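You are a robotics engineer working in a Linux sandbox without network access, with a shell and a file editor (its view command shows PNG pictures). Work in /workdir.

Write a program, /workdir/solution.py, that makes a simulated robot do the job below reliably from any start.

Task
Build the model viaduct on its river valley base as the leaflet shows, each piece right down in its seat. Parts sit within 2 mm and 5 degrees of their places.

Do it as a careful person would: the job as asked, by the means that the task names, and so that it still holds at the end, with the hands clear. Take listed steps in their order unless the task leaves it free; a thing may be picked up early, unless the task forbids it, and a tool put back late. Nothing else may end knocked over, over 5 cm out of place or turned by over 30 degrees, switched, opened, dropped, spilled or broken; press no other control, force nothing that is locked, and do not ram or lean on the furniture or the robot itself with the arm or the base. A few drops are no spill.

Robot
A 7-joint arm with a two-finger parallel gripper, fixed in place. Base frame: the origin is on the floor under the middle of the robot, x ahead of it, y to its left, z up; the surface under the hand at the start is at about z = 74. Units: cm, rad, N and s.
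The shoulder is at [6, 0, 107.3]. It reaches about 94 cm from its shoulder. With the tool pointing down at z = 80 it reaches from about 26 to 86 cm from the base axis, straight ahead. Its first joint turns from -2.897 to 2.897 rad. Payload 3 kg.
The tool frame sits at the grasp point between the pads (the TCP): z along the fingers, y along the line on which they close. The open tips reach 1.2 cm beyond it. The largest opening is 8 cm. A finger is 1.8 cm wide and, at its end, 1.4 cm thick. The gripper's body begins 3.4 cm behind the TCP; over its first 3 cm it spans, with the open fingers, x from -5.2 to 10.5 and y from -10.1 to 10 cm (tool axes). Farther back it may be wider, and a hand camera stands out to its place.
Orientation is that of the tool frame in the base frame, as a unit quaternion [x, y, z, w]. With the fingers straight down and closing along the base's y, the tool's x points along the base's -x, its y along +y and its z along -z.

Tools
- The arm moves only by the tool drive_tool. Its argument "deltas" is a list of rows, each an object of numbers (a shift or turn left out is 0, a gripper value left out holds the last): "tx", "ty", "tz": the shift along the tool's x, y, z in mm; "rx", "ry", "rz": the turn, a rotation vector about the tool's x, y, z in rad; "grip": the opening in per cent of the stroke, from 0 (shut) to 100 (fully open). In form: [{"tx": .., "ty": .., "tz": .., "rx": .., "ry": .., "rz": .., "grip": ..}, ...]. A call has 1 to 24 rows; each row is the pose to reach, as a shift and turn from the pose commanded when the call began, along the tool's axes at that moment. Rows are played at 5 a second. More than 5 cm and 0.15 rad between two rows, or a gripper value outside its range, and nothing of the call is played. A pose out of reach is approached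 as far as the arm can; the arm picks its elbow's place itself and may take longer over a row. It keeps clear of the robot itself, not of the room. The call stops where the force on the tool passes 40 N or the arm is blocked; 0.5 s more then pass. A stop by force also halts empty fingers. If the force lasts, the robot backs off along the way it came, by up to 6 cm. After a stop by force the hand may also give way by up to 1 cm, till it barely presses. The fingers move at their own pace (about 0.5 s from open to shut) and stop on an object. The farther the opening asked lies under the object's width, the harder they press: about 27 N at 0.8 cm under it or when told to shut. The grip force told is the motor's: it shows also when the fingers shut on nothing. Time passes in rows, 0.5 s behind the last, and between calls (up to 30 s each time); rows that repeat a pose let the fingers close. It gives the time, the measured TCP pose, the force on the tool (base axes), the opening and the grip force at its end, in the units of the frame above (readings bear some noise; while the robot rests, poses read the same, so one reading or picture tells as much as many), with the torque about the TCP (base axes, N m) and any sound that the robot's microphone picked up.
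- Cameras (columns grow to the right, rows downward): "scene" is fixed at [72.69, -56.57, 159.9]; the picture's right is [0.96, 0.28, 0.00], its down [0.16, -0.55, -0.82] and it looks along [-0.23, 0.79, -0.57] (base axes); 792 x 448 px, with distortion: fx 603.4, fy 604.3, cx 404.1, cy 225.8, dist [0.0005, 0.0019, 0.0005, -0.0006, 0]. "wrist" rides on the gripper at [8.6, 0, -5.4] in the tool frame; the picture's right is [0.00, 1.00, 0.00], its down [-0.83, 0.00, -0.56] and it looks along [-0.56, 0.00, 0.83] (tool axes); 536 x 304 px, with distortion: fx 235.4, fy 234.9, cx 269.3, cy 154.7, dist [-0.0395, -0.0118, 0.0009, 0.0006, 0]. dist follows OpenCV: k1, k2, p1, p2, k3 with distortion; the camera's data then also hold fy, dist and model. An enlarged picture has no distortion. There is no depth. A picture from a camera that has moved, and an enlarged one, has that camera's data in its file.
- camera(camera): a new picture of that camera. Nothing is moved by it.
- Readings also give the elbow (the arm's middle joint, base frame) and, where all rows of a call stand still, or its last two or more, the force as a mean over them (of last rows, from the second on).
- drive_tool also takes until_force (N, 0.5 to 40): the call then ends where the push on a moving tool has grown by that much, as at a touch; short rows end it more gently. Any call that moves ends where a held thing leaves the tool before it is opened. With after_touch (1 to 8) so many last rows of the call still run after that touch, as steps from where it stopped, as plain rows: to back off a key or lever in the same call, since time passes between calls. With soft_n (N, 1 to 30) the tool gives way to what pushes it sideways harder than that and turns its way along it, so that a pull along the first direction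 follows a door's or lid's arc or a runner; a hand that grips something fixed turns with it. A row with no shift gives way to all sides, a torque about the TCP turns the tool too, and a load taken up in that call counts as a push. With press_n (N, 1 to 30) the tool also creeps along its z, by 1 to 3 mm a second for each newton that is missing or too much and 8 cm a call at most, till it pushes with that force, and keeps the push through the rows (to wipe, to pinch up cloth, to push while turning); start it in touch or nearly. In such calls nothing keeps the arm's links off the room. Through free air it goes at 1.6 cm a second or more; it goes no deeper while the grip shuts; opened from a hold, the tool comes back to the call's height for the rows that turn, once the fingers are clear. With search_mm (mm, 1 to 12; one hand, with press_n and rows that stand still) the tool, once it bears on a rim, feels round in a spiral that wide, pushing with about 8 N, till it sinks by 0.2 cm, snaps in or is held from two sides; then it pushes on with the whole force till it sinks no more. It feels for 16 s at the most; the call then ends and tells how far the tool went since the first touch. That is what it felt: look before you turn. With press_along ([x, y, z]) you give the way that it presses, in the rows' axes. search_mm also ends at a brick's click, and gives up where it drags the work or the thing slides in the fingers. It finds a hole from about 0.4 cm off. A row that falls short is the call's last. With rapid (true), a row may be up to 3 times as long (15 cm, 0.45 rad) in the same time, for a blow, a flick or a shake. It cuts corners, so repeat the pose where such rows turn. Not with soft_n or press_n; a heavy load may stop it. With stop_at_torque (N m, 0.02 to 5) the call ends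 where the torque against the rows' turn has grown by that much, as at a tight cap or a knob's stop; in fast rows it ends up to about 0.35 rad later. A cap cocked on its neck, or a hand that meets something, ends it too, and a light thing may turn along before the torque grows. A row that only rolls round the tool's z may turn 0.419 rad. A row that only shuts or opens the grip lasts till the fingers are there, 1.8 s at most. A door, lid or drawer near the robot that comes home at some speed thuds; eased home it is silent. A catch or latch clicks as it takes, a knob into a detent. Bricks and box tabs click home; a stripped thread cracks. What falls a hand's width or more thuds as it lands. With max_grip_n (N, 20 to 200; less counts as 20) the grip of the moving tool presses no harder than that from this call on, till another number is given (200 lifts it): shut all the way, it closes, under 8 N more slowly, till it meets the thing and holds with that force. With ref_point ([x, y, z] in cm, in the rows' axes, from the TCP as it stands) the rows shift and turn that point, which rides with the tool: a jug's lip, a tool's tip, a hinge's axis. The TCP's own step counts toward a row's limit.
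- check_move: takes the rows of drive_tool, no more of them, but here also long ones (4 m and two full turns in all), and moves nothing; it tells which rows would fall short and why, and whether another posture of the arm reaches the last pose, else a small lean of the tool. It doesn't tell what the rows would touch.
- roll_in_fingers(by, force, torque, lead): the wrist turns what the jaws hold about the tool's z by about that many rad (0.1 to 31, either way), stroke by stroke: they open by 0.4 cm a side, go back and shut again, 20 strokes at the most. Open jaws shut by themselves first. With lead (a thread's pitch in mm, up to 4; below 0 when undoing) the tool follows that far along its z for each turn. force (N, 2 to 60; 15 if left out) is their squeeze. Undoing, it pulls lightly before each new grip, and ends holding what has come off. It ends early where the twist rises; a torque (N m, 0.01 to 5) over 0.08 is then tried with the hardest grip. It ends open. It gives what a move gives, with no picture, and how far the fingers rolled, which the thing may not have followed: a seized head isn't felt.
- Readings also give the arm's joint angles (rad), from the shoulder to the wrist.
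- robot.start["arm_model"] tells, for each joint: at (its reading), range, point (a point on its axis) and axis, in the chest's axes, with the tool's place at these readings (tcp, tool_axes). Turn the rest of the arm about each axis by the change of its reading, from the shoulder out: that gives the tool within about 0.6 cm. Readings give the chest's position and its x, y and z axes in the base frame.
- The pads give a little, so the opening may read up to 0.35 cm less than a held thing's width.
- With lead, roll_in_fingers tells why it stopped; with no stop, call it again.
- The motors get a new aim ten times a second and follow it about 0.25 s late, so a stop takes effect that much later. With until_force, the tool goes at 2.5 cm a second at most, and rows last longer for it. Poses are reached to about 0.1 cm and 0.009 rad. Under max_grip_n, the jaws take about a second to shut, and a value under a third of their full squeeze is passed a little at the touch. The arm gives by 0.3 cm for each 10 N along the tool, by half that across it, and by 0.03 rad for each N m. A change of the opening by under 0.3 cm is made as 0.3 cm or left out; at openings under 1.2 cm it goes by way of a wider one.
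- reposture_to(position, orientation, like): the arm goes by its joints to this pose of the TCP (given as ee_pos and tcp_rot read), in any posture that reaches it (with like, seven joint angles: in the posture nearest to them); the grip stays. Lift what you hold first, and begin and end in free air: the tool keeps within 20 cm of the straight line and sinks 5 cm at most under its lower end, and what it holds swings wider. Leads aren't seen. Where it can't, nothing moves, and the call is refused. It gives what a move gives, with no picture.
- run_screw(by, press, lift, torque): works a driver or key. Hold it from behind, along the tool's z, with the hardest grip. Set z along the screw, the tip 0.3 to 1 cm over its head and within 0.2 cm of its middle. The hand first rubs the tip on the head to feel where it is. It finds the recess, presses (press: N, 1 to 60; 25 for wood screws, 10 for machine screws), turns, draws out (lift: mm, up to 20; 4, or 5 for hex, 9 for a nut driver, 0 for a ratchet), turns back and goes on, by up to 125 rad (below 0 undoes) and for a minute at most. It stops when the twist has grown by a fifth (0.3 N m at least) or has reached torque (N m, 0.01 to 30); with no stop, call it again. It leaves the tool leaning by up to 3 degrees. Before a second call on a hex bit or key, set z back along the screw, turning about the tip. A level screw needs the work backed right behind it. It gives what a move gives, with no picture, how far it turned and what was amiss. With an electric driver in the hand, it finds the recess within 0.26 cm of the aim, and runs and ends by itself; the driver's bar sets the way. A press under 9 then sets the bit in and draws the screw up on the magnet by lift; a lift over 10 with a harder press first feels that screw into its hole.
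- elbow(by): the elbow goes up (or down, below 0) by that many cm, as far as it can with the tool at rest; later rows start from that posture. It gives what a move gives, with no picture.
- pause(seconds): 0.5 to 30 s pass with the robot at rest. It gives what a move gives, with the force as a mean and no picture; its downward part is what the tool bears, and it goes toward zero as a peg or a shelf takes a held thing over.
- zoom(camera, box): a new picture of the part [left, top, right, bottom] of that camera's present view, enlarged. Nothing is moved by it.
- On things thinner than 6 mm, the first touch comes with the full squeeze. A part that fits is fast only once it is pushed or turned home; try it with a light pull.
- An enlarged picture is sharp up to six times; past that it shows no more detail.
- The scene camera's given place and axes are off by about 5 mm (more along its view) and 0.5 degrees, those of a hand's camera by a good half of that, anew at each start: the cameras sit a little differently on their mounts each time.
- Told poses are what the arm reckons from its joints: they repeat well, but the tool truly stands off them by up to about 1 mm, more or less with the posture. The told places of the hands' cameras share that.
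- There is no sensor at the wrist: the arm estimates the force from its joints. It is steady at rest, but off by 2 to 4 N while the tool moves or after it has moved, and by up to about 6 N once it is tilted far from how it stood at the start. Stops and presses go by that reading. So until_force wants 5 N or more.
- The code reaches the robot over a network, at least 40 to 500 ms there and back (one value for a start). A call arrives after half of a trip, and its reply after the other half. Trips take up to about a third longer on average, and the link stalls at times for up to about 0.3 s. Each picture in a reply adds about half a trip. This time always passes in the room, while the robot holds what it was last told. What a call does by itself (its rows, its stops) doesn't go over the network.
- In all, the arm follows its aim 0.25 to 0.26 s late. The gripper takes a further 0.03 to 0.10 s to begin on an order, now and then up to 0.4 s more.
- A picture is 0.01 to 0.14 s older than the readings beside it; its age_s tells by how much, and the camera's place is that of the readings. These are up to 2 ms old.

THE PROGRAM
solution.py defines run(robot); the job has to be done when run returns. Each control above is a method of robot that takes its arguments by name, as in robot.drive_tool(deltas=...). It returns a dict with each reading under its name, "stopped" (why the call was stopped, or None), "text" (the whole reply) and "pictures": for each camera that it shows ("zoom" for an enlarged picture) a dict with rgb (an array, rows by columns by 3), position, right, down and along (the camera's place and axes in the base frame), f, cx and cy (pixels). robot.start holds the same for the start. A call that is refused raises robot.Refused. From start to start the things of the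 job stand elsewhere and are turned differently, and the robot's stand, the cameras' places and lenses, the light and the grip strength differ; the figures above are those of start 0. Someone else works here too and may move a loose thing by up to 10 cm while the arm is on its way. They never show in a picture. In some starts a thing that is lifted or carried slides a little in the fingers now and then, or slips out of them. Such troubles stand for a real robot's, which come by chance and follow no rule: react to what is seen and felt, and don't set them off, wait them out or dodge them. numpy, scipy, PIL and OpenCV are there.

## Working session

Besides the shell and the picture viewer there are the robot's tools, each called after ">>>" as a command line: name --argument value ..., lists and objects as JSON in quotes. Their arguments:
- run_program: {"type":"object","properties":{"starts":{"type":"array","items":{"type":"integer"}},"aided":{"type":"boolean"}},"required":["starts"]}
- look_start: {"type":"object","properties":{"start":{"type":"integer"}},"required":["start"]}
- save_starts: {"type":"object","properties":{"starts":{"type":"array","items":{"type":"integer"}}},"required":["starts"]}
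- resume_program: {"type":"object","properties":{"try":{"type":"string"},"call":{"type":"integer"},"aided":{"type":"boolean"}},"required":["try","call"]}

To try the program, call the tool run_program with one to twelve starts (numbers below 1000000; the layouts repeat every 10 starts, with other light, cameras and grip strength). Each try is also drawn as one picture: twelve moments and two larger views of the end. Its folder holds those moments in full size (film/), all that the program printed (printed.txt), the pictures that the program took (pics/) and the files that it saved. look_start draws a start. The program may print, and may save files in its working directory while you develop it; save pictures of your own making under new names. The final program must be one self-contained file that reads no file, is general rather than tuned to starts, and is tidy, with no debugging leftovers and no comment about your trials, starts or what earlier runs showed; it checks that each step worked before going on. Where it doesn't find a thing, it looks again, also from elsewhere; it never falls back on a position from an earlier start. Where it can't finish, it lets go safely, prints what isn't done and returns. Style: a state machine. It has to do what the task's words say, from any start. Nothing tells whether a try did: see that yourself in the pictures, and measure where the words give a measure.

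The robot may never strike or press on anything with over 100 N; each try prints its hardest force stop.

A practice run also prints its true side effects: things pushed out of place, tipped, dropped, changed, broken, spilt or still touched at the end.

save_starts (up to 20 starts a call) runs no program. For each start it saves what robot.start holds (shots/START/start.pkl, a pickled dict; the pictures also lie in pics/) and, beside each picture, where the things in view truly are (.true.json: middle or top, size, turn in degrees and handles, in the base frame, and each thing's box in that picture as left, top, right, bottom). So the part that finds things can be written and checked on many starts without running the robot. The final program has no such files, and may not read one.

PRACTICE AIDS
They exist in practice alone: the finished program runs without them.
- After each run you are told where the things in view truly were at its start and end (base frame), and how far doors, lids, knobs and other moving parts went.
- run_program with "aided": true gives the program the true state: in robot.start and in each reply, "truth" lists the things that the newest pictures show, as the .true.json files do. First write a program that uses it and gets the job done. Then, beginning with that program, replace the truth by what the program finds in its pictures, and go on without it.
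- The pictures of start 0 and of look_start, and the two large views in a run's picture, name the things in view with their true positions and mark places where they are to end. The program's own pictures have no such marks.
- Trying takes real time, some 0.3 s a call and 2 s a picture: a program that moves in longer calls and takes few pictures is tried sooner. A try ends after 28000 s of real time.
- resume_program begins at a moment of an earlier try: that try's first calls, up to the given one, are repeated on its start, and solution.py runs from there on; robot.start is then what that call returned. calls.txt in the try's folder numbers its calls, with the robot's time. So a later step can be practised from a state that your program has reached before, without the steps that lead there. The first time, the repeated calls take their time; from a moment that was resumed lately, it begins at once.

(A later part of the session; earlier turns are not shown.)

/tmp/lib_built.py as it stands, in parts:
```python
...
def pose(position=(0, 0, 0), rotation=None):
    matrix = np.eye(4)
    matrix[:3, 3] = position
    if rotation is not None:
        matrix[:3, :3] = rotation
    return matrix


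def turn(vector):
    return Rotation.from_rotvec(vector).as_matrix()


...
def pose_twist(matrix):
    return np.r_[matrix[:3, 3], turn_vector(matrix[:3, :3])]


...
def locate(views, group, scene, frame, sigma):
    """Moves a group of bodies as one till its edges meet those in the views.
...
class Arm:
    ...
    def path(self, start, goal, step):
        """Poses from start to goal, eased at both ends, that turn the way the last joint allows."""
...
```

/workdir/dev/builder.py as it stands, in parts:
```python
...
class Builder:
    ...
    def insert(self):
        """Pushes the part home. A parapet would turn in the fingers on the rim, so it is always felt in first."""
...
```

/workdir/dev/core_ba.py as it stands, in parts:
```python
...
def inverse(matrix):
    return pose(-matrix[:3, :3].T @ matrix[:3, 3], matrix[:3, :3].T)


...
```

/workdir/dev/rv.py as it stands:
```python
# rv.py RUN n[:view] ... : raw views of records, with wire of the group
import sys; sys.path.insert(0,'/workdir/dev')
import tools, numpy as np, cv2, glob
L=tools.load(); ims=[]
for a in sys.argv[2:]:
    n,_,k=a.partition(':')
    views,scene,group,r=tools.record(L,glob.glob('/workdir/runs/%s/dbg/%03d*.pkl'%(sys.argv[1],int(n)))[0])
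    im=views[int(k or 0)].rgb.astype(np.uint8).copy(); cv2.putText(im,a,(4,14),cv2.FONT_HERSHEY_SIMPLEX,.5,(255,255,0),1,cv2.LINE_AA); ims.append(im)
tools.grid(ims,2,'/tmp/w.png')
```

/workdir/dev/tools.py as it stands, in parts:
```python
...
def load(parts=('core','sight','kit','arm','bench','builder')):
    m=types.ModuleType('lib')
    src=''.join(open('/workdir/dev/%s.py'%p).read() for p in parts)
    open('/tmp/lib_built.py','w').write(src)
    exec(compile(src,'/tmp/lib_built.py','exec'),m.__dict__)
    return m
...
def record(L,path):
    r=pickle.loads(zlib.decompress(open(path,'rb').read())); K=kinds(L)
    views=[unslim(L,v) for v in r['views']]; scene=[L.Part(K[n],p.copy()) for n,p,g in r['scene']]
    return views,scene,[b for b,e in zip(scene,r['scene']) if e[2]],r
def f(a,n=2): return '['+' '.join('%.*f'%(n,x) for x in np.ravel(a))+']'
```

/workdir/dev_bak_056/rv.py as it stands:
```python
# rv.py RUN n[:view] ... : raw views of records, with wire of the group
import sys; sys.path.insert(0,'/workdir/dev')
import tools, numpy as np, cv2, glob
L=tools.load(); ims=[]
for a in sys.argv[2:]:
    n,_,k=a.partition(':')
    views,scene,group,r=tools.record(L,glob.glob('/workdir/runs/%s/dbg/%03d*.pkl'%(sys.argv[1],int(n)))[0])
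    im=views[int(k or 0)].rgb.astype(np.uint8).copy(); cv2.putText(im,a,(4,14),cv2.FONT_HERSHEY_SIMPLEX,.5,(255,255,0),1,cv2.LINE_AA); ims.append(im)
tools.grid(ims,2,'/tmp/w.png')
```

View /workdir/runs/060_start150/film.png

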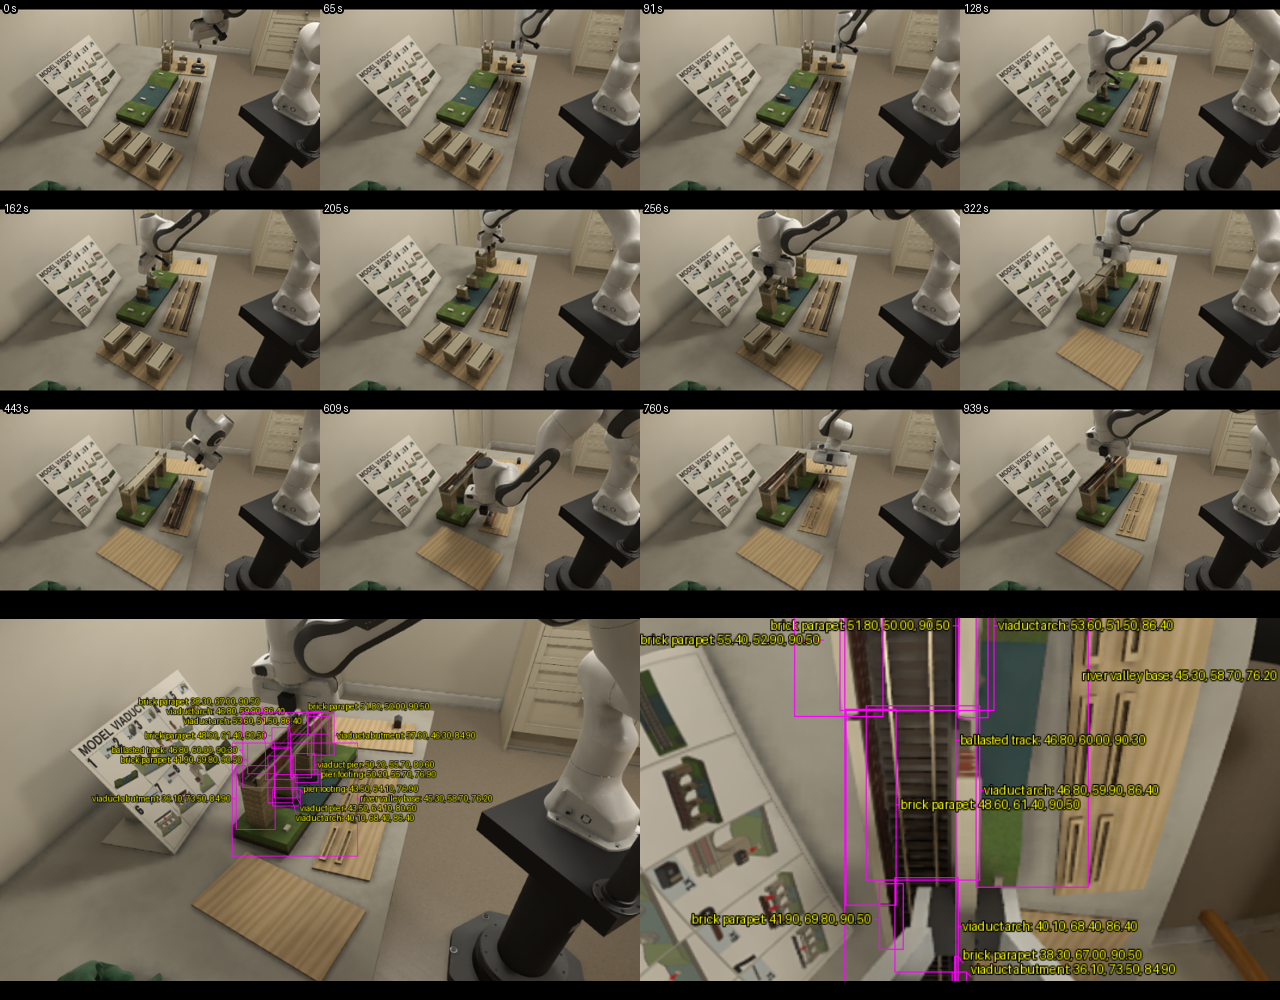

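```bash
cd /workdir; python3 dev/q.py 060_start150 "step 10" 330 | cut -c1-140 | grep -v "L... base" | awk '/^(CARRY|ALIGN|INSERT|RELEASE|VERIFY|PASS)/{skip=1; if($1=="CARRY")print "  (carry...)"} /^(SELECT|APPROACH|GRASP|!!|SEEK|PUSH|SET_|SHIFT|PULL|BACK|LOOK)/{skip=0} !skip' | head -130
```

```text
APPROACH b10 parapet step 10 at [22.73 56.81 75.18] lean 8 open [2.4 2.4]
   #282 n=24  -> [22.76 56.89 86.98] yaw-45.0 lean8.1 F[1.2 -0.3 0.9] gap2.38/0  
   #283 n=3  -> [22.72 56.83 80.53] yaw-44.9 lean8.1 F[0.1 -0.5 1.1] gap2.38/0  
   L211 parapet q=0.39 d=[0.01 0.06 0.01] r=[-0.0 -0.0 -0.2] (+5, best 0.40)
GRASP b10 
   #285 n=7 uf8 -> [22.87 56.87 78.50] yaw-44.9 lean7.9 F[1.2 -1.5 4.0] gap2.38/0 STOP row 7: the force on the tool changed by as much 
   #286 n=2  -> [22.78 56.84 80.46] yaw-44.9 lean8.1 F[-0.4 -1.5 -0.6] gap2.38/0  
!! SETBACK the parapet could not be gripped
SELECT b10 
APPROACH b10 parapet step 10 at [25.35 59.28 75.18] lean 8 open [2.4 2.4]
   #287 n=4  -> [25.35 59.25 80.44] yaw-44.9 lean8.0 F[-0.3 0.0 1.0] gap2.38/0  
   L217 parapet q=0.74 d=[-0.01 0.02 0.01] r=[-0.0 0.0 0.0]
GRASP b10 
   #289 n=6 uf8 -> [25.40 59.35 78.58] yaw-44.9 lean8.1 F[-0.5 0.5 4.1] gap2.35/0 STOP row 6: the force on the tool changed by as much 
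   #290 n=2  -> [25.26 59.24 80.39] yaw-44.9 lean8.1 F[0.7 -2.0 -0.4] gap2.38/0  
!! SETBACK the parapet could not be gripped
SELECT b10 
APPROACH b10 parapet step 10 at [33.42 47.61 75.20] lean 8 open [1.3 2.4]
   #291 n=7  -> [33.35 47.53 80.48] yaw-44.9 lean8.1 F[0.6 -0.7 1.1] gap1.27/0  
   L218 parapet q=0.52 d=[0.01 0.09 -0.02] r=[-0.0 -0.0 -0.0] (+5, best 0.52)
GRASP b10 
   #293 n=7 uf8 -> [33.46 47.60 78.01] yaw-44.9 lean8.1 F[0.8 -0.8 0.4] gap1.27/0  
   #294 n=2  -> [33.30 47.54 78.08] yaw-45.4 lean8.1 F[-2.4 -4.1 4.2] gap0.68/22  
   L224 parapet q=0.23 d=[0.07 -0.05 0.04] r=[0.0 0.1 -0.2] (+2, best 0.28)
  (carry...)
SELECT b11 
APPROACH b11 parapet step 11 at [22.78 56.84 75.20] lean 0 open [2.4 2.4]
   #310 n=16  -> [22.75 56.82 80.38] yaw-45.1 lean0.3 F[0.4 0.0 1.2] gap2.35/0  
   L255 parapet q=0.37 d=[0.01 0.13 -0.01] r=[-0.0 0.0 0.7] (+5, best 0.37)
GRASP b11 
   #312 n=7 uf8 -> [22.96 57.10 78.37] yaw-44.2 lean0.3 F[0.7 0.2 3.5] gap2.40/0 STOP row 7: the force on the tool changed by as much a
   #313 n=2  -> [22.84 56.97 80.35] yaw-44.3 lean0.2 F[0.2 -0.6 0.2] gap2.35/0  
!! SETBACK the parapet could not be gripped
SELECT b11 
APPROACH b11 parapet step 11 at [25.35 59.30 75.19] lean 0 open [2.4 2.4]
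   #314 n=3  -> [25.31 59.31 80.33] yaw-44.8 lean0.2 F[0.5 -0.4 0.9] gap2.35/0  
   L261 parapet q=0.78 d=[-0.05 0.11 0] r=[-0.0 -0.0 0.2]
GRASP b11 
   #316 n=6 uf8 -> [25.48 59.44 78.53] yaw-44.8 lean0.3 F[0.5 1.4 3.1] gap2.33/0 STOP row 6: the force on the tool changed by as much a
   #317 n=2  -> [25.36 59.28 80.36] yaw-44.8 lean0.2 F[0.7 -0.6 0.2] gap2.35/0  
!! SETBACK the parapet could not be gripped
SELECT b11 
APPROACH b11 parapet step 11 at [35.20 49.41 75.24] lean 0 open [2.4 2.4]
   #318 n=7  -> [35.22 49.30 80.46] yaw-44.8 lean0.3 F[1.3 -0.7 0.9] gap2.35/0  
   L262 parapet q=0.50 d=[-0.02 0.19 -0] r=[-0.0 -0.0 0.3] (+5, best 0.76 after d=[0.04 0.16 0.01] r=[-1.0 -1.0 0.2])
GRASP b11 
   #320 n=7 uf8 -> [35.25 49.55 77.96] yaw-44.8 lean1.1 F[1.2 -0.8 0.6] gap2.35/0  
   #321 n=2  -> [35.24 49.55 77.97] yaw-44.8 lean1.4 F[0.9 -1.4 0.0] gap0.57/22  
   L268 parapet q=0.54 d=[0.01 0.03 0] r=[0.1 -0.1 -0.2] (+3, best 0.54)
  (carry...)
SELECT b12 
APPROACH b12 parapet step 12 at [22.87 56.93 75.18] lean 8 open [2.4 2.4]
   #336 n=18  -> [22.80 56.93 80.52] yaw-44.5 lean8.1 F[0.7 -0.6 1.1] gap2.38/0  
   L295 parapet q=0.28 d=[-0.01 0.04 -0.01] r=[-0.0 0.0 -0.1] (+5, best 0.50 after d=[-0.06 0.04 -0.25] r=[-0.0 2.2 -0.3])
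GRASP b12 
   #338 n=7 uf8 -> [22.89 57.07 78.46] yaw-44.7 lean7.8 F[0.7 0.8 2.6] gap2.40/1 STOP row 7: the force on the tool changed by as much a
   #339 n=2  -> [22.87 56.93 80.38] yaw-44.6 lean7.9 F[0.2 0.0 -0.3] gap2.38/0  
!! SETBACK the parapet could not be gripped
SELECT b12 
APPROACH b12 parapet step 12 at [25.40 59.41 75.19] lean 8 open [2.4 2.4]
   #340 n=4  -> [25.39 59.40 80.45] yaw-44.5 lean8.1 F[0.1 0.3 0.1] gap2.38/0  
   L301 parapet q=0.71 d=[-0.02 -0.01 0] r=[-0.0 -0.0 0.1]
GRASP b12 
   #342 n=6 uf8 -> [25.32 59.53 78.61] yaw-44.5 lean8.1 F[1.4 0.5 2.9] gap2.35/0 STOP row 6: the force on the tool changed by as much a
   #343 n=2  -> [25.36 59.42 80.42] yaw-44.5 lean8.0 F[1.9 -0.9 0.1] gap2.38/0  
!! SETBACK the parapet could not be gripped
SELECT b12 
APPROACH b12 parapet step 12 at [22.89 56.97 75.17] lean 14 open [2.4 2.4]
   #344 n=4  -> [22.92 56.85 80.53] yaw-44.5 lean14.0 F[0.0 -0.2 0.1] gap2.38/0  
   L302 parapet q=0.27 d=[-0.01 -0.03 -0.01] r=[-0.0 0.0 -0.3] (+5, best 0.41)
GRASP b12 
   #346 n=7 uf8 -> [22.92 57.03 78.55] yaw-44.8 lean13.9 F[-0.1 -0.8 3.8] gap2.40/1 STOP row 7: the force on the tool changed by as muc
   #347 n=2  -> [22.90 56.88 80.48] yaw-44.7 lean14.0 F[0.6 -1.4 -0.1] gap2.38/0  
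!! SETBACK the parapet could not be gripped
SELECT b12 
APPROACH b12 parapet step 12 at [25.37 59.42 75.20] lean 14 open [2.4 2.4]
   #348 n=4  -> [25.42 59.38 80.56] yaw-44.5 lean14.2 F[-0.1 -0.4 -0.1] gap2.38/0  
   L308 parapet q=0.79 d=[0.03 0.01 -0.01] r=[-0.0 -0.0 -0.1]
GRASP b12 
   #350 n=7 uf8 -> [25.51 59.45 78.66] yaw-44.5 lean14.2 F[-1.4 -1.6 3.7] gap2.35/0 STOP row 7: the force on the tool changed by as muc
   #351 n=2  -> [25.33 59.35 80.49] yaw-44.5 lean14.2 F[0.7 -1.3 0.3] gap2.38/0  
!! SETBACK the parapet could not be gripped
SELECT b12 
APPROACH b12 parapet step 12 at [22.87 56.95 75.16] lean 14 open [2.4 2.4]
   #352 n=7  -> [22.82 56.89 80.61] yaw-44.8 lean13.8 F[-0.2 -0.8 1.0] gap2.38/0  
   L309 parapet q=0.25 d=[0 -0.01 -0.01] r=[0.0 0.0 0.4] (+5, best 0.26)
   #354 n=7  -> [22.79 56.85 94.99] yaw-44.8 lean13.8 F[0.9 -0.3 -0.1] gap2.38/0  
   #355 n=2  -> [22.80 56.85 94.98] yaw-44.8 lean13.8 F[0.7 -0.2 0.0] gap7.97/0  
   #356 n=17  -> [30.99 61.39 95.94] yaw28.6 lean0.3 F[-1.1 -1.0 0.3] gap7.97/0  
   #358 n=18  -> [27.29 48.72 95.97] yaw-61.8 lean0.5 F[0.8 1.1 0.6] gap7.97/0  
   #360 n=20  -> [14.00 53.96 96.01] yaw-161.2 lean0.1 F[1.0 -0.6 0.5] gap7.97/0  
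   L315 parapet q=0.35 d=[0.03 0.85 -0.01] r=[-0.0 0.0 0.1] (+5, best 0.45)
   #362 n=24  -> [22.39 56.79 95.97] yaw-51.1 lean13.2 F[0.3 -0.8 0.4] gap2.40/0  
   #363 n=9  -> [22.84 56.97 80.60] yaw-44.9 lean14.3 F[0.4 -0.9 0.6] gap2.40/0  
!! SETBACK the part keeps moving
SELECT b12 
APPROACH b12 parapet step 12 at [23.53 57.56 75.15] lean 14 open [1.3 2.4]
   #364 n=3  -> [23.46 57.48 80.57] yaw-44.8 lean13.7 F[0.3 -0.5 0.6] gap1.30/0  
   L321 parapet q=0.42 d=[0.09 0.07 0] r=[-0.0 0.0 -0.2] (+5, best 0.42)
GRASP b12 
   #366 n=7 uf8 -> [23.64 57.51 77.98] yaw-44.8 lean13.8 F[0.2 -0.3 0.8] gap1.30/0  
   #367 n=2  -> [23.53 57.45 78.15] yaw-45.1 lean14.2 F[-2.3 -3.9 4.8] gap0.60/22  
   L327 parapet q=0.22 d=[-0.04 -0.01 -0.01] r=[-0.0 0.1 -0.0] (+1, best 0.22)
  (carry...)
SELECT b13 
APPROACH b13 parapet step 13 at [25.40 59.40 75.19] lean 14 open [2.4 2.4]
   #387 n=16  -> [25.41 59.47 80.58] yaw-44.7 lean14.2 F[-0.4 -0.9 0.3] gap2.35/0  
   L370 parapet q=0.71 d=[0.02 0.42 0.01] r=[-0.0 -0.0 -0.4]
GRASP b13 
   #389 n=6 uf8 -> [25.76 59.67 78.11] yaw-45.2 lean13.8 F[-0.1 -1.2 0.6] gap2.35/0  
   #390 n=2  -> [25.77 59.67 78.11] yaw-45.2 lean13.8 F[0.3 -0.8 0.6] gap0.57/22  
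   L371 parapet q=0.51 d=[-0.02 0.02 0] r=[0.1 -0.0 0.0] (+3, best 0.51)
  (carry...)
SELECT b14 
APPROACH b14 parapet step None at [43.72 37.46 75.18] lean 40 open [1.3 2.4]
   #407 n=19  -> [48.08 33.20 80.78] yaw-44.7 lean39.9 F[0.9 -1.4 0.4] gap1.35/0  
   L409 parapet q=0.22 d=[0.07 -0.26 0.01] r=[0.0 0.0 -0.3] (+2, best 0.22)
   #409 n=7  -> [48.02 33.25 95.01] yaw-44.8 lean39.9 F[-0.1 -1.5 -0.5] gap1.35/0  
   #410 n=2  -> [48.04 33.27 95.05] yaw-44.8 lean39.9 F[0.0 -1.4 -0.6] gap8.00/0  
   #411 n=16  -> [53.02 37.48 96.05] yaw0.2 lean0.1 F[0.3 -1.3 -1.2] gap8.00/0  
   #413 n=18  -> [43.71 28.15 96.03] yaw-90.2 lean0.2 F[-0.5 -0.8 0.5] gap8.00/0  
   #415 n=20  -> [34.55 39.11 96.02] yaw169.6 lean0.3 F[0.9 -0.6 -1.0] gap8.00/0  
   L412 parapet q=0.47 d=[0 -0.23 -0.01] r=[0.0 -0.0 -0.4] (+5, best 0.57 after d=[0 -0.24 -0.06] r=[0.8 0.0 -0.5])
   #417 n=24  -> [43.61 35.24 96.02] yaw-91.3 lean27.3 F[0.2 -1.6 -0.3] gap1.30/0  
   #418 n=20  -> [48.02 33.25 81.70] yaw-45.2 lean40.0 F[0.7 -0.8 0.5] gap1.30/0  
GRASP b14 
   #419 n=9 uf8 -> [48.13 33.34 77.87] yaw-45.2 lean40.2 F[0.5 -0.4 0.9] gap1.30/0  
   #420 n=2  -> [48.17 33.29 77.94] yaw-45.2 lean40.2 F[1.1 -1.4 2.8] gap0/17  
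   #421 n=2  -> [48.12 33.29 77.98] yaw-45.1 lean39.8 F[-0.5 -1.6 3.9] gap1.30/0  
   #422 n=3  -> [48.10 33.38 80.76] yaw-45.2 lean39.8 F[0.0 0.1 1.0] gap1.30/0  
```

```bash
cd /workdir; cat dev/ov.py; cat dev/wire.py; python3 dev/rv.py 060_start150 211 217 301 370
```

```text
# ov.py RUN n view scale [n view scale ...]: raw | overlay at start pose
import sys; sys.path.insert(0,'/workdir/dev')
import tools, numpy as np, cv2, glob
L=tools.load(); ims=[]
a=sys.argv[2:]
for n,k,s in zip(a[::3],a[1::3],a[2::3]):
    views,scene,group,r=tools.record(L,glob.glob('/workdir/runs/%s/dbg/%03d*.pkl'%(sys.argv[1],int(n)))[0]); v=views[int(k)]; s=float(s)
    px=v.project(np.vstack([g.corners for g in group])).clip(0,(v.width,v.height)); (x0,y0),(x1,y1)=((px.min(0)-25).clip(0)*s).astype(int),((px.max(0)+25)*s).astype(int)
    sc=[b for b in scene if b not in group]+group
    if not ims: ims.append(cv2.resize(v.rgb.astype(np.uint8),None,fx=s,fy=s,interpolation=cv2.INTER_CUBIC)[y0:y1,x0:x1])
    ims.append(tools.overlay(L,v,sc,s,group)[y0:y1,x0:x1])
tools.grid(ims,len(ims),'/tmp/w.png')
import sys; sys.path.insert(0,'/workdir/dev'); import tools, numpy as np, cv2
def wire(L,v,scene,bodies,box,scale):
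    R=L.Rendering(v,scene); x0,y0,x1,y1=box
    im=cv2.resize(v.rgb[y0:y1,x0:x1].astype(np.uint8),None,fx=scale,fy=scale,interpolation=cv2.INTER_CUBIC)
    for b in bodies:
        P=L.apply(b.pose,b.shape.points)
        for e in b.shape.edges:
            a,c=P[e[0]],P[e[1]]; n=int(np.linalg.norm(a-c)/0.08)+2
            pts=a+np.linspace(0,1,n)[:,None]*(c-a); lo=v.local(pts); px=v.pixels(lo)
            hid=np.min([np.einsum('ij,ij->i',R.planes[R.at(px+d)],lo) for d in ((1,0),(-1,0),(0,1),(0,-1))],axis=0)>1+0.03/lo[:,2].clip(1)
            for p in px[~hid&(lo[:,2]>1)]:
                q=((p-(x0,y0)+.5)*scale-.5); cv2.circle(im,(int(round(q[0])),int(round(q[1]))),1,(0,255,255),-1)
    return im
```

View /tmp/w.png

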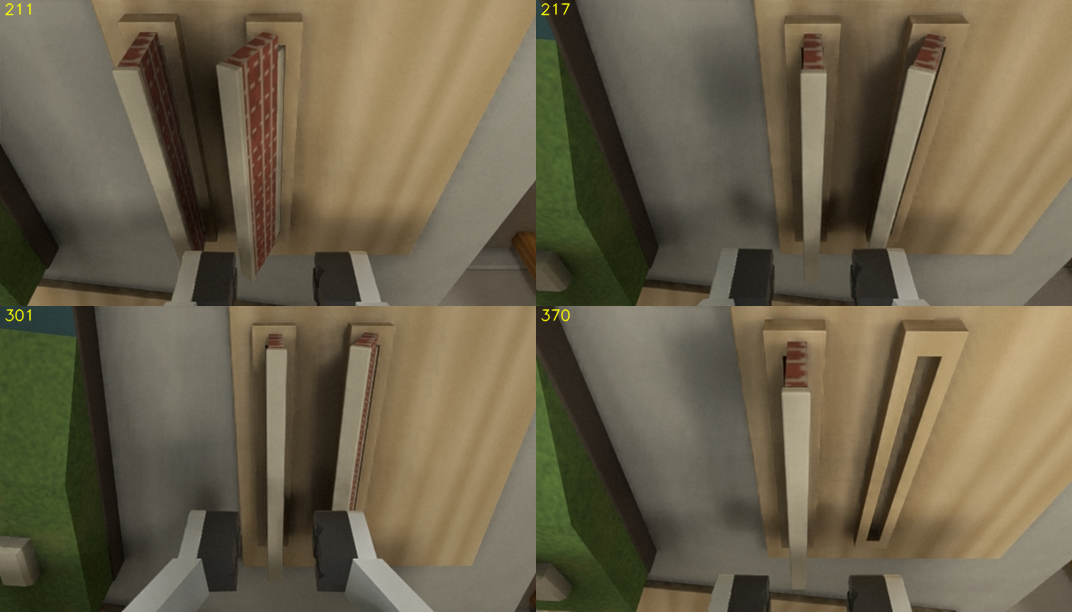

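```bash
cd /workdir; cat dev/bench.py
```

```text
# ---------------------------------------------------------------- the bench, and planning

COMPASS = np.arange(12) * np.pi / 6


def cheapest_first(rated):
    return sorted((entry for entry in rated if entry[0] < np.inf), key=lambda entry: entry[0])


class Transfer:
    """One piece's way to its seat (`step` is its place in the leaflet) or to a stopover on a tray.

    `gripped` is the part's pose in the tool's frame since it last moved in the fingers, `held` the latest measure.
    `tow` is a tray and its load, if they are to be pulled aside before the part is lifted."""

    def __init__(self, part, grip, openings, goal, step=None):
        self.part, self.grip, self.goal, self.step = part, grip, goal, step
        self.taking, self.leaving = openings
        self.origin, self.tow = part.pose, []
        self.gripped = self.held = inverse(grip.tool)


class Bench:
    """What is known of the things on the table, and how the hand can get at them.

    `no_room` holds stand-ins for places where a part met something as it was set down."""

    def __init__(self, arm):
        self.arm = arm
        self.base, self.trays, self.loose, self.built = None, [], [], {}
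        self.no_room, self.pulled = [], False

    @property
    def model(self):
        return [self.base, *self.built.values()] if self.base else []

    @property
    def things(self):
        return self.model + self.trays + self.loose

    @property
    def next_step(self):
        return min(set(range(len(LEAFLET))) - set(self.built), default=None)

    def others(self, part):
        return [thing for thing in self.things if thing is not part]

    def seat(self, step):
        return self.base.pose @ LEAFLET[step][1]

    def lay_flat(self, base_pose):
        """Puts the base, with all that is built on it, level on the table."""
        self.base.pose = flat_pose(*base_pose[:2, 3], TABLE, yaw_of(base_pose))
        for step, part in self.built.items():
            part.pose = self.seat(step)

    def enter(self, part, step):
        self.loose.remove(part)
        self.built[step] = part
        self.lay_flat(self.base.pose)

    def bed(self, part):
        """Lays a part that is nearly level, and nearly on the ground, exactly so."""
        level = part.turned(turn_onto(part.up, UP))
        level = raised(level, -self.room(apply(level, part.kind.skin), self.model + self.trays))
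        if offset(level, part.pose, part.shape.hull) < 0.27:
            part.pose = level

    def missing(self, kind):
        wanted = sum(piece is kind and step not in self.built for step, (piece, _) in enumerate(LEAFLET))
        return wanted - sum(part.kind is kind for part in self.loose)

    def from_the_top(self, bodies, middle, cells, pitch):
        """Square maps, indexed by x and y, of the uppermost points round a middle and of their materials."""
        size = 2 * cells + 1
        camera = pose((*middle[:2], TABLE + 2000), tool_axes(np.pi / 2))
        view = View(np.zeros((size, size, 3)), 2000 / pitch, (cells, cells), camera)
        rendering = Rendering(view, bodies + [Body(TOP, pose(UP * TABLE))])
        rays = view.rays(np.indices((size, size))[::-1].transpose(1, 2, 0))
        points = apply(camera, rays / (rays * rendering.planes[rendering.labels]).sum(axis=2, keepdims=True))
        return points, rendering.materials[rendering.labels]

    def places_to_fall(self, kind, middle, radius):
        """Yields the places, as `fallen_at` does, at which a thing could have come to rest round a point."""
        near, far = int(kind.shape.radius / kind.grain) + 2, int(radius / kind.grain)
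        spots, materials = self.from_the_top(self.model + self.trays, middle, far, kind.grain)
        heights = self.from_the_top(self.things, middle, far + near, kind.grain)[0][..., 2].astype(np.float32)
        around = sliding_window_view(heights, (2 * near + 1, 2 * near + 1))
        inside = np.linalg.norm(np.indices(materials.shape) - far, axis=0) <= far
        for material in np.unique(materials[inside]):
            cells = np.argwhere(inside & (materials == material))
            for x, y in (some.T for some in np.array_split(cells, len(cells) // 4000 + 1)):
                relief, level = around[x, y].transpose(1, 2, 0).copy(), spots[x, y, 2].astype(np.float32)
                # What towers over a spot is taken to stand beside the thing, or to span it.
                relief = np.where(relief < level + 4.5, relief, level)
                yield from fallen_at(kind, MATERIALS[material], spots[x, y], relief)

    def room(self, points, scene):
        return min([points[:, 2].min() - TABLE] + [body.distance(points, 1.5).min() for body in scene])

    def headroom(self, points, scene, margin):
        """How far points have to rise to be over everything that stands near or under them."""
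        rise = TABLE + margin - points[:, 2].min()
        for body in scene:
            corners = body.corners
            sides = ConvexHull(corners[:, :2]).equations
            over = (points[:, :2] @ sides[:, :2].T + sides[:, 2]).max(axis=1) < margin
            if over.any():
                rise = max(rise, corners[:, 2].max() + margin - points[over, 2].min())
        return rise

    def fits(self, tool, gap, part, scene):
        """Whether the arm and the hand have room at a tool pose, with only the fingers near a part."""
        palm = apply(tool, PALM_SKIN)
        return (self.room(palm, scene) > 0.6 and part.distance(palm).min() > 0.25
                and self.arm.forearm_room(tool, np.vstack([body.corners for body in scene])) > 1.0
                and self.room(apply(tool, finger_skin(gap)), scene) > 0.05)

    def opening(self, part, grip, scene):
        """How wide the fingers can open round a part where it is; None if the hand or arm has no room there."""
        tool = part.in_jaws(grip) @ grip.tool
        if not self.fits(tool, grip.width, part, scene):
            return None
        for play in (1.8, 1.2, 0.7, 3.2):
            gap = min(grip.width + play, STROKE)
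            fingers = apply(tool, finger_skin(gap))
            way_in = np.vstack([fingers + UP * height for height in (0, 1.5, 3)])
            if self.room(way_in, scene) > 0.12 and part.distance(way_in, 0.5).min() > 0.12:
                return gap
        return None

    def effort(self, part, grip):
        return grip.cost + 2 * part.failed_grips[grip] + self.arm.strain(part.in_jaws(grip) @ grip.tool)

    def ways_to_take(self, part, grips, scene):
        """Yields (cost, grip, opening), the easiest first."""
        for cost, grip in cheapest_first((self.effort(part, grip), grip) for grip in grips):
            opening = self.opening(part, grip, scene)
            if opening:
                yield cost, grip, opening

    def neighbours(self, step):
        """The sides, along the viaduct, at which a seat is hemmed in, and how high over it."""
        kind, seat = LEAFLET[step][0], self.seat(step)
        skin = apply(raised(seat, kind.entry + 0.3), kind.skin)
        found = {side: part.corners[:, 2].max() - seat[2, 3] for side, part in product(SIDES, self.built.values())
                 if part.distance(skin + self.base.pose[:3, 0] * side * 0.3, 0.1).min() < 0}
        return list(found), max(found.values(), default=0.0)

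    def to_seat(self, parts, step, grips=None):
        """The easiest way to carry one of some parts straight to a seat."""
        kind, rated = LEAFLET[step][0], []
        in_the_way = {part for part in self.loose if part.overlaps([Part(kind, self.seat(step))], depth=0)}
        parts = [part for part in parts if part.kind is kind and part.lie == 0 and in_the_way <= {part}]
        for part, end, grip in product(parts, kind.ends, grips or kind.grips):
            cost = self.effort(part, grip) + self.arm.strain(self.seat(step) @ end @ grip.tool)
            rated.append((cost, part, end, grip))
        for _, part, end, grip in cheapest_first(rated):
            scene = self.others(part)
            taking = self.opening(part, grip, scene)
            leaving = taking and self.opening(Part(kind, self.seat(step) @ end), grip, scene)
            if leaving:
                return Transfer(part, grip, (taking, leaving), LEAFLET[step][1] @ end, step)
        return None

    def free_places(self, part, lie, reserved):
        """Poses on the trays into which a part could be lowered clear of everything else and of reserved room.

        A part that has fallen over may also be turned on the river."""
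        kind, grounds = part.kind, [(tray, *tray.shape.high[:2] * 2, TRAY) for tray in self.trays]
        for tray, length, width, level in grounds + [(self.base, *RIVER_SIZE, RIVER)] * (part.lie != 0):
            scene = [body for body in self.others(part) + self.no_room if body is not tray]
            scene = [body for body in scene if body.kind is BASE or tray.distance(body.corners).min() < 4] + [*reserved]
            for yaw in COMPASS:
                lying = flat_pose(0, 0, level, yaw) @ kind.lies[lie]
                span = np.abs(apply(lying, kind.shape.hull)[:, :2]).max(axis=0) * 2 + 1
                if span[0] > length or span[1] > width:
                    continue
                for spot in spots_in(np.eye(4), length - span[0], width - span[1], 2.5):
                    place = tray.pose @ pose(spot) @ lying
                    skin = apply(place, kind.skin) + UP * 0.3
                    if tray.distance(skin).min() > 0.15 and self.headroom(skin, scene, 1.3) < 1.3:
                        yield place

    def placing(self, part, ways, lie, onward, reserved=()):
        """The easiest of some ways to lay a part on a tray such that one of the onward grips can take it there."""
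        scene, rated = self.others(part), []
        opening = lru_cache(maxsize=None)(lambda stand_in, grip: self.opening(stand_in, grip, scene))
        for place in self.free_places(part, lie, reserved) if ways and onward else ():
            later, then = min(((self.arm.strain(place @ grip.tool) + grip.cost, grip) for grip in onward),
                              key=lambda entry: entry[0])
            later, stand_in = later + 0.02 * offset(place, part.pose), Part(part.kind, place)
            rated += [(later + cost + self.arm.strain(place @ grip.tool), stand_in, grip, taking, then)
                      for cost, grip, taking in ways if later < np.inf]
        for _, stand_in, grip, taking, then in cheapest_first(rated):
            if opening(stand_in, then) and opening(stand_in, grip):
                return Transfer(part, grip, (taking, opening(stand_in, grip)), stand_in.pose)
        return None

    def to_stopover(self, parts, reserved=()):
        """A way to move the first movable of some parts to where, and how, it is better to take."""
        for part in parts:
            for grips, lie, onward in stopover_plans(part.kind, part.lie) if part.stopovers < 6 else ():
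                ways = self.ways_to_take(part, grips, self.others(part))
                for count in (6, 30):
                    transfer = self.placing(part, list(islice(ways, count)), lie, onward, reserved)
                    if transfer:
                        return transfer
        return None

    def shut_in(self, step):
        """The loose parts that can be taken now, but no longer once a step is done."""
        piece = Part(LEAFLET[step][0], self.seat(step))
        return [part for part in self.loose if part.kind not in (piece.kind, PARAPET) and part.lie == 0
                and not any(self.ways_to_take(part, part.kind.grips, self.others(part) + [piece]))
                and any(self.ways_to_take(part, part.kind.grips, self.others(part)))]

    def tray_of(self, kind):
        return next((tray for tray in self.trays if kind in TRAYS[tray.kind]), None)

    def towing(self, step):
        """If the viaduct leaves the hand no room at some holder: a transfer that first pulls their tray back."""
        tray = self.tray_of(PARAPET)
        if self.pulled or not tray:
            return None
        load = [part for part in self.loose if tray.distance(part.corners, 0.3).min() < 0.3]
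        standing = [part for part in load if part.kind is PARAPET and part.lie == 0]
        if all(any(self.ways_to_take(part, PARAPET.grips, self.model)) for part in standing):
            return None
        transfer = self.to_seat([part for part in standing if np.linalg.norm(part.middle - tray.middle) < 7], step)
        if transfer:
            transfer.tow = [tray] + load
        return transfer

    def strays(self):
        """The loose parts that have fallen over or lie on the model, the uppermost first."""
        into_base = inverse(self.base.pose)
        return [part for part in sorted(self.loose, key=lambda part: -part.middle[2]) if part.lie or
                (np.abs(apply(into_base @ part.pose, part.kind.skin)) < self.base.shape.high + 0.5)[:, :2].all(1).any()]

    def way_to_move(self, part, scene):
        """The first grip that has room to move a part on, or None."""
        ways = (self.ways_to_take(part, grips, scene) for grips, _, _ in stopover_plans(part.kind, part.lie))
        return next((grip for _, grip, _ in chain.from_iterable(ways)), None)

    def clearing(self, parts):
        """A way to move some loose part out of the room that the hand needs to take one of some parts."""
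        for count, part in product((1, 2, 3), parts):
            near = [other for other in self.loose if other is not part and other.kind not in (TRACK, PARAPET)]
            near = sorted(near, key=lambda other: np.linalg.norm(other.middle - part.middle))[:count]
            grip = self.way_to_move(part, [thing for thing in self.others(part) if thing not in near])
            if grip:
                blocking = [other for other in near if not self.opening(part, grip, [other])]
                transfer = self.to_stopover(blocking, [Body(PALM, part.pose @ grip.tool)])
                if transfer:
                    return transfer
        return None

    def plan(self, step):
        """The next transfer towards a step. Strays, and parts that the step would shut in, come first."""
        strays = self.strays()
        parts = [part for part in self.loose if part.kind is LEAFLET[step][0]]
        return (self.to_seat(strays, step) or self.to_stopover(strays + self.shut_in(step)) or self.towing(step)
                or self.to_seat(parts, step) or self.to_stopover(parts) or self.clearing(parts))

    def behind(self, part, shift, scene):
        """The easiest tool pose from which the shut jaws can push a part along, or None."""
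        centre = apply(part.pose, part.shape.centroid)
        centre[2] = min(centre[2], part.corners[:, 2].min() + 2.5) + 0.9
        tools = [pose(centre, tool_axes(yaw, lean)) for yaw, lean in product(COMPASS, (0, 0.35, -0.35))]
        for _, tool in cheapest_first((self.arm.strain(tool) + 20 * (1 + tool[2, 2]), tool) for tool in tools):
            while min(part.distance(apply(tool, finger_skin(0)) + UP * rise).min() for rise in (0, 3, 6)) < 0.4:
                tool = pose(-0.2 * unit(shift)) @ tool
            moves = [pose(shift * share) for share in (0, 0.35, 0.7, 1)]
            if all(self.arm.strain(move @ tool) < np.inf
                   and self.fits(move @ tool, 0.3, Part(part.kind, move @ part.pose), scene) for move in moves):
                return tool
        return None

    def into_the_open(self, step):
        """A push that brings a hemmed-in part to where it can be taken, as (part, tool pose, shift), or None.

        It never leads outwards from the base and the trays, where the table may end."""
        rim = ConvexHull(np.vstack([body.corners[:, :2] for body in [self.base] + self.trays])).equations
        parts = [part for part in self.loose if part.kind is LEAFLET[step][0]] + self.strays()
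        for length, part, yaw in product((4, 2.5, 7), parts, COMPASS):
            shift, scene = turn(UP * yaw)[:, 0] * length, self.others(part)
            moved = Part(part.kind, pose(0.75 * shift) @ part.pose)
            before, after = ((rim @ np.r_[point[:2], 1]).max() for point in (part.middle, part.middle + shift))
            swept = np.vstack([apply(part.pose, part.kind.skin) + shift * share for share in (0.3, 0.6, 1)])
            if after < max(before, -3.0) and self.room(swept + UP * 0.35, scene) > 0.05:
                tool = self.behind(part, shift, scene)
                if tool is not None and self.way_to_move(moved, scene):
                    return part, tool, shift
        return None
```

```bash
cd /workdir; grep -n "^def \|^class \|^[A-Z_]* *=" dev/sight.py; sed -n '/^def locate/,/^def calibrate/p' dev/sight.py; cat dev/tools.py | sed -n 1,41p
```

```text
7:SEEN = 0.52
10:class Edges:
79:def contrast(step):
83:def step_score(seen, expected):
90:def nearest_steps(steps, predicted, width):
97:def solve(steps, jacobian, sigma, so_far, start, width):
107:def sweep(steps, jacobian, sigma, spread):
125:def locate(views, group, scene, frame, sigma):
153:def refit(views, group, scene, frame, priors, least=0.45):
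176:def showing(views, body, scene):
182:def turn_to_fit(views, part, scene, margin=0.0):
195:def brightness(view, points):
199:def calibrate(views, bodies, known):
234:SECTORS = 16
238:def template(kind, rest, backdrop, sector):
268:def scan(views, images, kind, rest, backdrop, frames):
291:def spots_in(frame, length, width, pitch):
297:def all_yaws(kind, rest=0):
302:def upright_at(backdrop, spots, yaws):
311:def undersides(kind, rest):
326:def fallen_at(kind, backdrop, spots, relief):
343:def unexplained(view, scene, blur):
350:def best_guesses(views, kind, scene, places, count):
375:def search(views, kind, scene, places, count=1, tilt=0.0, least=0.45):
def locate(views, group, scene, frame, sigma):
    """Moves a group of bodies as one till its edges meet those in the views.

    `sigma` tells how far it may be off, as a twist about `frame`. The result, from 0 to 1, is the
    share of the expected edges that were found, lowered if those that fix one direction are missing."""
    sigma, total = np.maximum(sigma, 1e-4), np.zeros(6)
    scene = [body for body in scene if body not in group] + list(group)
    for stage in range(3):
        edges = [Edges(Rendering(view, scene), group) for view in views]
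        jacobian = np.vstack([found.jacobian(frame) for found in edges])
        if len(jacobian) < 8:
            return 0.0
        spread = 2.5 * sigma * np.percentile(np.abs(jacobian), 97, axis=0)
        reach = int(np.clip(np.linalg.norm(spread) + 4, 6, 70)) if stage == 0 else (8, 4)[stage - 1]
        steps = np.concatenate([found.read(reach) for found in edges], axis=1)
        start, width = sweep(steps, jacobian, sigma, spread) if stage == 0 else (np.zeros(6), 3.0 / stage)
        change = solve(steps, jacobian, sigma, total, start, width)
        total += change
        motion = frame @ twist_pose(change) @ inverse(frame)
        frame = motion @ frame
        for body in group:
            body.pose = motion @ body.pose
    weights = nearest_steps(steps, jacobian @ change, 1.6)[1]
    trust = np.concatenate([found.trust for found in edges])
    found, expected = (jacobian.T * share @ jacobian + np.diag(2 / sigma ** 2) for share in (weights, trust))
    return float(min(weights.sum() / trust.sum(), eigh(found, expected, eigvals_only=True)[0] + 0.25))


def refit(views, group, scene, frame, priors, least=0.45):
    """Locates bodies near their known poses. On failure they stay as they were.

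    `priors` are the ways in which they may be off, the likeliest first. A later one has to fit clearly
    better, and the last, which allows the most, better still."""
    before = best = [body.pose for body in group]
    record = 0.0
    for rank, sigma in enumerate(priors):
        quality = locate(views, group, scene, frame, sigma)
        if 0.25 < quality and (rank or quality < 0.7):
            moved = group[0].pose @ inverse(before[0]) @ frame
            quality = locate(views, group, scene, moved, np.min(priors, axis=0) / 2)
        if quality > (max(SEEN, record + (0.08 if rank < len(priors) - 1 else 0.16)) if rank else least):
            record, best = quality, [body.pose for body in group]
        for body, place in zip(group, before):
            body.pose = place
        if record > 0.6:
            break
    for body, place in zip(group, best):
        body.pose = place
    return best is not before


def showing(views, body, scene):
    """How many pieces of a body's edges the views should show."""
    scene = [other for other in scene if other is not body] + [body]
    return sum(Edges(Rendering(view, scene), [body]).trust.sum() for view in views)


def turn_to_fit(views, part, scene, margin=0.0):
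    """Turns a thing end for end if the views show more of it that way round. True if it was turned."""
    fits = []
    for place in (part.pose, part.pose @ HALF_TURN):
        part.pose = place
        for spread in (0.3, 0.15):
            quality = locate(views, [part], scene, pose(part.middle), spread * np.array([1, 1, 0.2, 0.01, 0.01, 0.1]))
        fits.append(((quality - 0.3) * showing(views, part, scene), part.pose))
    turned = fits[1][0] > fits[0][0] * (1 + margin)
    part.pose = fits[int(turned)][1]
    return turned


def brightness(view, points):
    return features(sample(view.rgb, view.project(points)[None]))[0, :, 0]


def calibrate(views, bodies, known):
"""dev-only drawing helpers; takes the module namespace of the built program"""
import numpy as np, cv2, pickle, os, time, types
def load(parts=('core','sight','kit','arm','bench','builder')):
    m=types.ModuleType('lib')
    src=''.join(open('/workdir/dev/%s.py'%p).read() for p in parts)
    open('/tmp/lib_built.py','w').write(src)
    exec(compile(src,'/tmp/lib_built.py','exec'),m.__dict__)
    return m
def overlay(L,view,bodies,scale=2,group=None,text=None):
    R=L.Rendering(view,bodies)
    im=cv2.resize(view.rgb.astype(np.uint8),None,fx=scale,fy=scale,interpolation=cv2.INTER_CUBIC)
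    group=[b for b in (group if group is not None else bodies) if b in R.first]
    if group:
        E=L.Edges(R,group)
        if len(E.points):
            s,w=L.nearest_steps(E.read(4),np.zeros(len(E.points)),1.6)
            for p,n,ww,tr in zip(view.project(E.points),E.normal,w/E.trust,E.trust):
                t=np.array([-n[1],n[0]])*3.5; f=lambda q:tuple(np.round(((q+.5)*scale-.5)*16).astype(int).tolist())
                cv2.line(im,f(p-t),f(p+t),((0,255,255) if tr==1 else (0,255,0)) if ww>.3 else ((255,0,0) if tr==1 else (255,0,255)),1,cv2.LINE_AA,4)
    if text: cv2.putText(im,text,(4,14),cv2.FONT_HERSHEY_SIMPLEX,.45,(0,0,0),3,cv2.LINE_AA); cv2.putText(im,text,(4,14),cv2.FONT_HERSHEY_SIMPLEX,.45,(255,255,0),1,cv2.LINE_AA)
    return im
def grid(ims,cols,out):
    h=max(i.shape[0] for i in ims);w=max(i.shape[1] for i in ims)
    W=np.zeros((h*((len(ims)+cols-1)//cols),w*cols,3),np.uint8)
    for k,i in enumerate(ims): W[k//cols*h:k//cols*h+i.shape[0],k%cols*w:k%cols*w+i.shape[1]]=i
    cv2.imwrite(out,W[...,::-1])
def toview(L,p,corr=np.eye(4)):
    rgb=p['rgb']
    if p.get('dist') is not None and np.any(p['dist']):
        K=np.array([[p['f'],0,p['cx']-.5],[0,p.get('fy',p['f']),p['cy']-.5],[0,0,1]]); K2=K.copy(); K2[1,1]=p['f']
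        rgb=cv2.undistort(rgb,K,np.array(p['dist'],float),None,K2)
    return L.View(rgb,p['f'],(p['cx']-.5,p['cy']-.5),L.camera_pose(p)@corr)
import zlib
def kinds(L): return {k.name:k for k in [v for v in L.__dict__.values() if isinstance(v,L.Kind)]+list(L.TRAYS)}
def unslim(L,d):
    v=L.View(d['rgb'],d['f'],d['centre'],d['pose'].copy()); v.screens=[L.Body(L.FINGER if n=='finger' else L.PALM,p) for n,p in d['screens']]; return v
def record(L,path):
    r=pickle.loads(zlib.decompress(open(path,'rb').read())); K=kinds(L)
    views=[unslim(L,v) for v in r['views']]; scene=[L.Part(K[n],p.copy()) for n,p,g in r['scene']]
    return views,scene,[b for b,e in zip(scene,r['scene']) if e[2]],r
def f(a,n=2): return '['+' '.join('%.*f'%(n,x) for x in np.ravel(a))+']'
```

```bash
cd /workdir; cat > /tmp/t1.py <<'E'
import sys,glob; sys.path.insert(0,'/workdir/dev')
import tools, numpy as np
from tools import f
L=tools.load()
for n in (124,126,128,130,132,134,136,145,147,149,211,217,218,255,262,295,302,315,321,370,409,412):
    g=glob.glob('/workdir/runs/060_start150/dbg/%03d*.pkl'%n)
    views,scene,group,r=tools.record(L,g[0])
    if not group or group[0].kind is not L.PARAPET: continue
    p=group[0]; p0=p.pose.copy(); out=[]
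    for lean in (0,0.2,-0.2,0.4,-0.4,0.6):
        p.pose=p0@L.pose(rotation=L.turn((lean,0,0)))
        fr=L.pose(p.middle,p.pose[:3,:3])
        for s in ((0.2,0.2,0.15,0.1,0.02,0.02),(0.1,0.1,0.1,0.05,0.02,0.02)):
            q=L.locate(views,[p],scene,fr,np.array(s))
        out.append((q,lean,L.pose_twist(L.inverse(p0)@p.pose)))
    b=max(out,key=lambda e:e[0])
    print(n,len(views),f(p0[:3,3],1),' '.join('%.2f'%e[0] for e in out),'best',f(b[2][:3]),f(np.degrees(b[2][3:]),1))
E
python3 /tmp/t1.py; python3 dev/q.py 060_start150 "step None at \[43.72" 150 | cut -c1-140 | grep -v "L... base" | tail -n +17 | awk '/^(CARRY|ALIGN|INSERT|RELEASE|VERIFY|PASS)/{skip=1; print $1} /^(SELECT|APPROACH|GRASP|!!|SEEK|PUSH|SET_|SHIFT|PULL|BACK|LOOK)/{skip=0} !skip' | head -70
```

```text
124 3 [42.6 36.9 75.2] 0.13 0.21 0.44 0.08 0.45 0.03 best [-0.02 0.47 0.03] [-17.4 0.0 0.0]
126 3 [42.6 36.9 75.2] 0.13 0.21 0.44 0.08 0.45 0.03 best [-0.02 0.47 0.03] [-17.4 0.0 0.0]
128 3 [42.6 36.9 75.2] 0.13 0.21 0.44 0.08 0.45 0.03 best [-0.02 0.47 0.03] [-17.4 0.0 0.0]
130 3 [32.7 46.9 75.2] 0.47 0.21 0.44 0.16 0.49 0.17 best [0.00 0.18 0.05] [-25.3 0.1 -0.3]
132 3 [32.7 46.9 75.2] 0.47 0.21 0.44 0.16 0.49 0.17 best [0.00 0.18 0.05] [-25.3 0.1 -0.3]
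134 3 [32.7 46.9 75.2] 0.47 0.21 0.44 0.16 0.49 0.17 best [0.00 0.18 0.05] [-25.3 0.1 -0.3]
136 3 [35.2 49.4 75.2] 0.80 0.81 0.79 0.18 0.73 0.38 best [0.04 0.03 0.05] [1.5 0.0 -0.2]
145 4 [33.4 47.6 75.2] 0.60 0.51 0.60 0.06 0.52 0.38 best [0.00 0.01 -0.05] [-0.1 -0.1 0.1]
147 4 [33.4 47.6 75.2] 0.60 0.51 0.60 0.06 0.52 0.38 best [0.00 0.01 -0.05] [-0.1 -0.1 0.1]
149 4 [33.4 47.6 75.2] 0.60 0.51 0.60 0.06 0.52 0.38 best [0.00 0.01 -0.05] [-0.1 -0.1 0.1]
211 1 [22.7 56.8 75.2] 0.32 0.32 0.34 0.27 0.42 0.09 best [-0.03 0.17 -0.00] [-23.0 0.0 -0.1]
217 1 [25.3 59.3 75.2] 0.64 0.38 0.39 0.03 0.11 0.02 best [-0.01 0.01 0.02] [-0.2 0.1 0.0]
218 1 [33.4 47.6 75.2] 0.36 0.27 0.48 0.29 0.04 0.29 best [0.05 -0.43 0.02] [-13.7 -0.4 -0.1]
255 1 [22.8 56.8 75.2] 0.28 0.32 0.52 0.22 0.50 0.23 best [0.03 0.30 0.05] [-19.2 -0.1 0.3]
262 1 [35.2 49.4 75.2] 0.71 0.49 0.27 0.10 0.28 0.11 best [0.03 0.15 -0.01] [-1.0 -0.8 0.2]
295 1 [22.9 56.9 75.2] 0.47 0.35 0.54 0.30 0.60 0.24 best [0.04 0.16 -0.03] [-23.0 0.4 -0.3]
302 1 [22.9 57.0 75.2] 0.33 0.41 0.64 0.31 0.59 0.25 best [0.13 0.11 0.08] [-23.0 0.1 -0.4]
315 3 [22.9 57.0 75.2] 0.68 0.18 0.75 0.08 0.80 0.17 best [0.12 0.16 0.08] [-21.3 0.1 -0.1]
321 1 [23.5 57.6 75.1] 0.32 0.26 0.33 0.20 0.47 0.21 best [0.11 -0.41 0.06] [-12.4 0.1 -0.2]
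370 1 [25.4 59.4 75.2] 0.57 0.41 0.27 0.10 0.27 0.14 best [0.05 0.38 0.05] [-1.0 -0.1 -0.4]
409 1 [43.7 37.5 75.2] 0.24 0.37 0.10 0.58 0.07 0.09 best [0.01 0.59 0.17] [24.2 -0.0 -1.1]
412 3 [43.7 37.5 75.2] 0.67 0.73 0.55 0.83 0.02 0.18 best [0.12 0.49 0.05] [21.0 -0.2 -0.4]Traceback (most recent call last):
  File "/workdir/dev/q.py", line 5, in <module>
    i=next(k for k,l in enumerate(L) if key in l); out=[]; grp=[]
StopIteration
```

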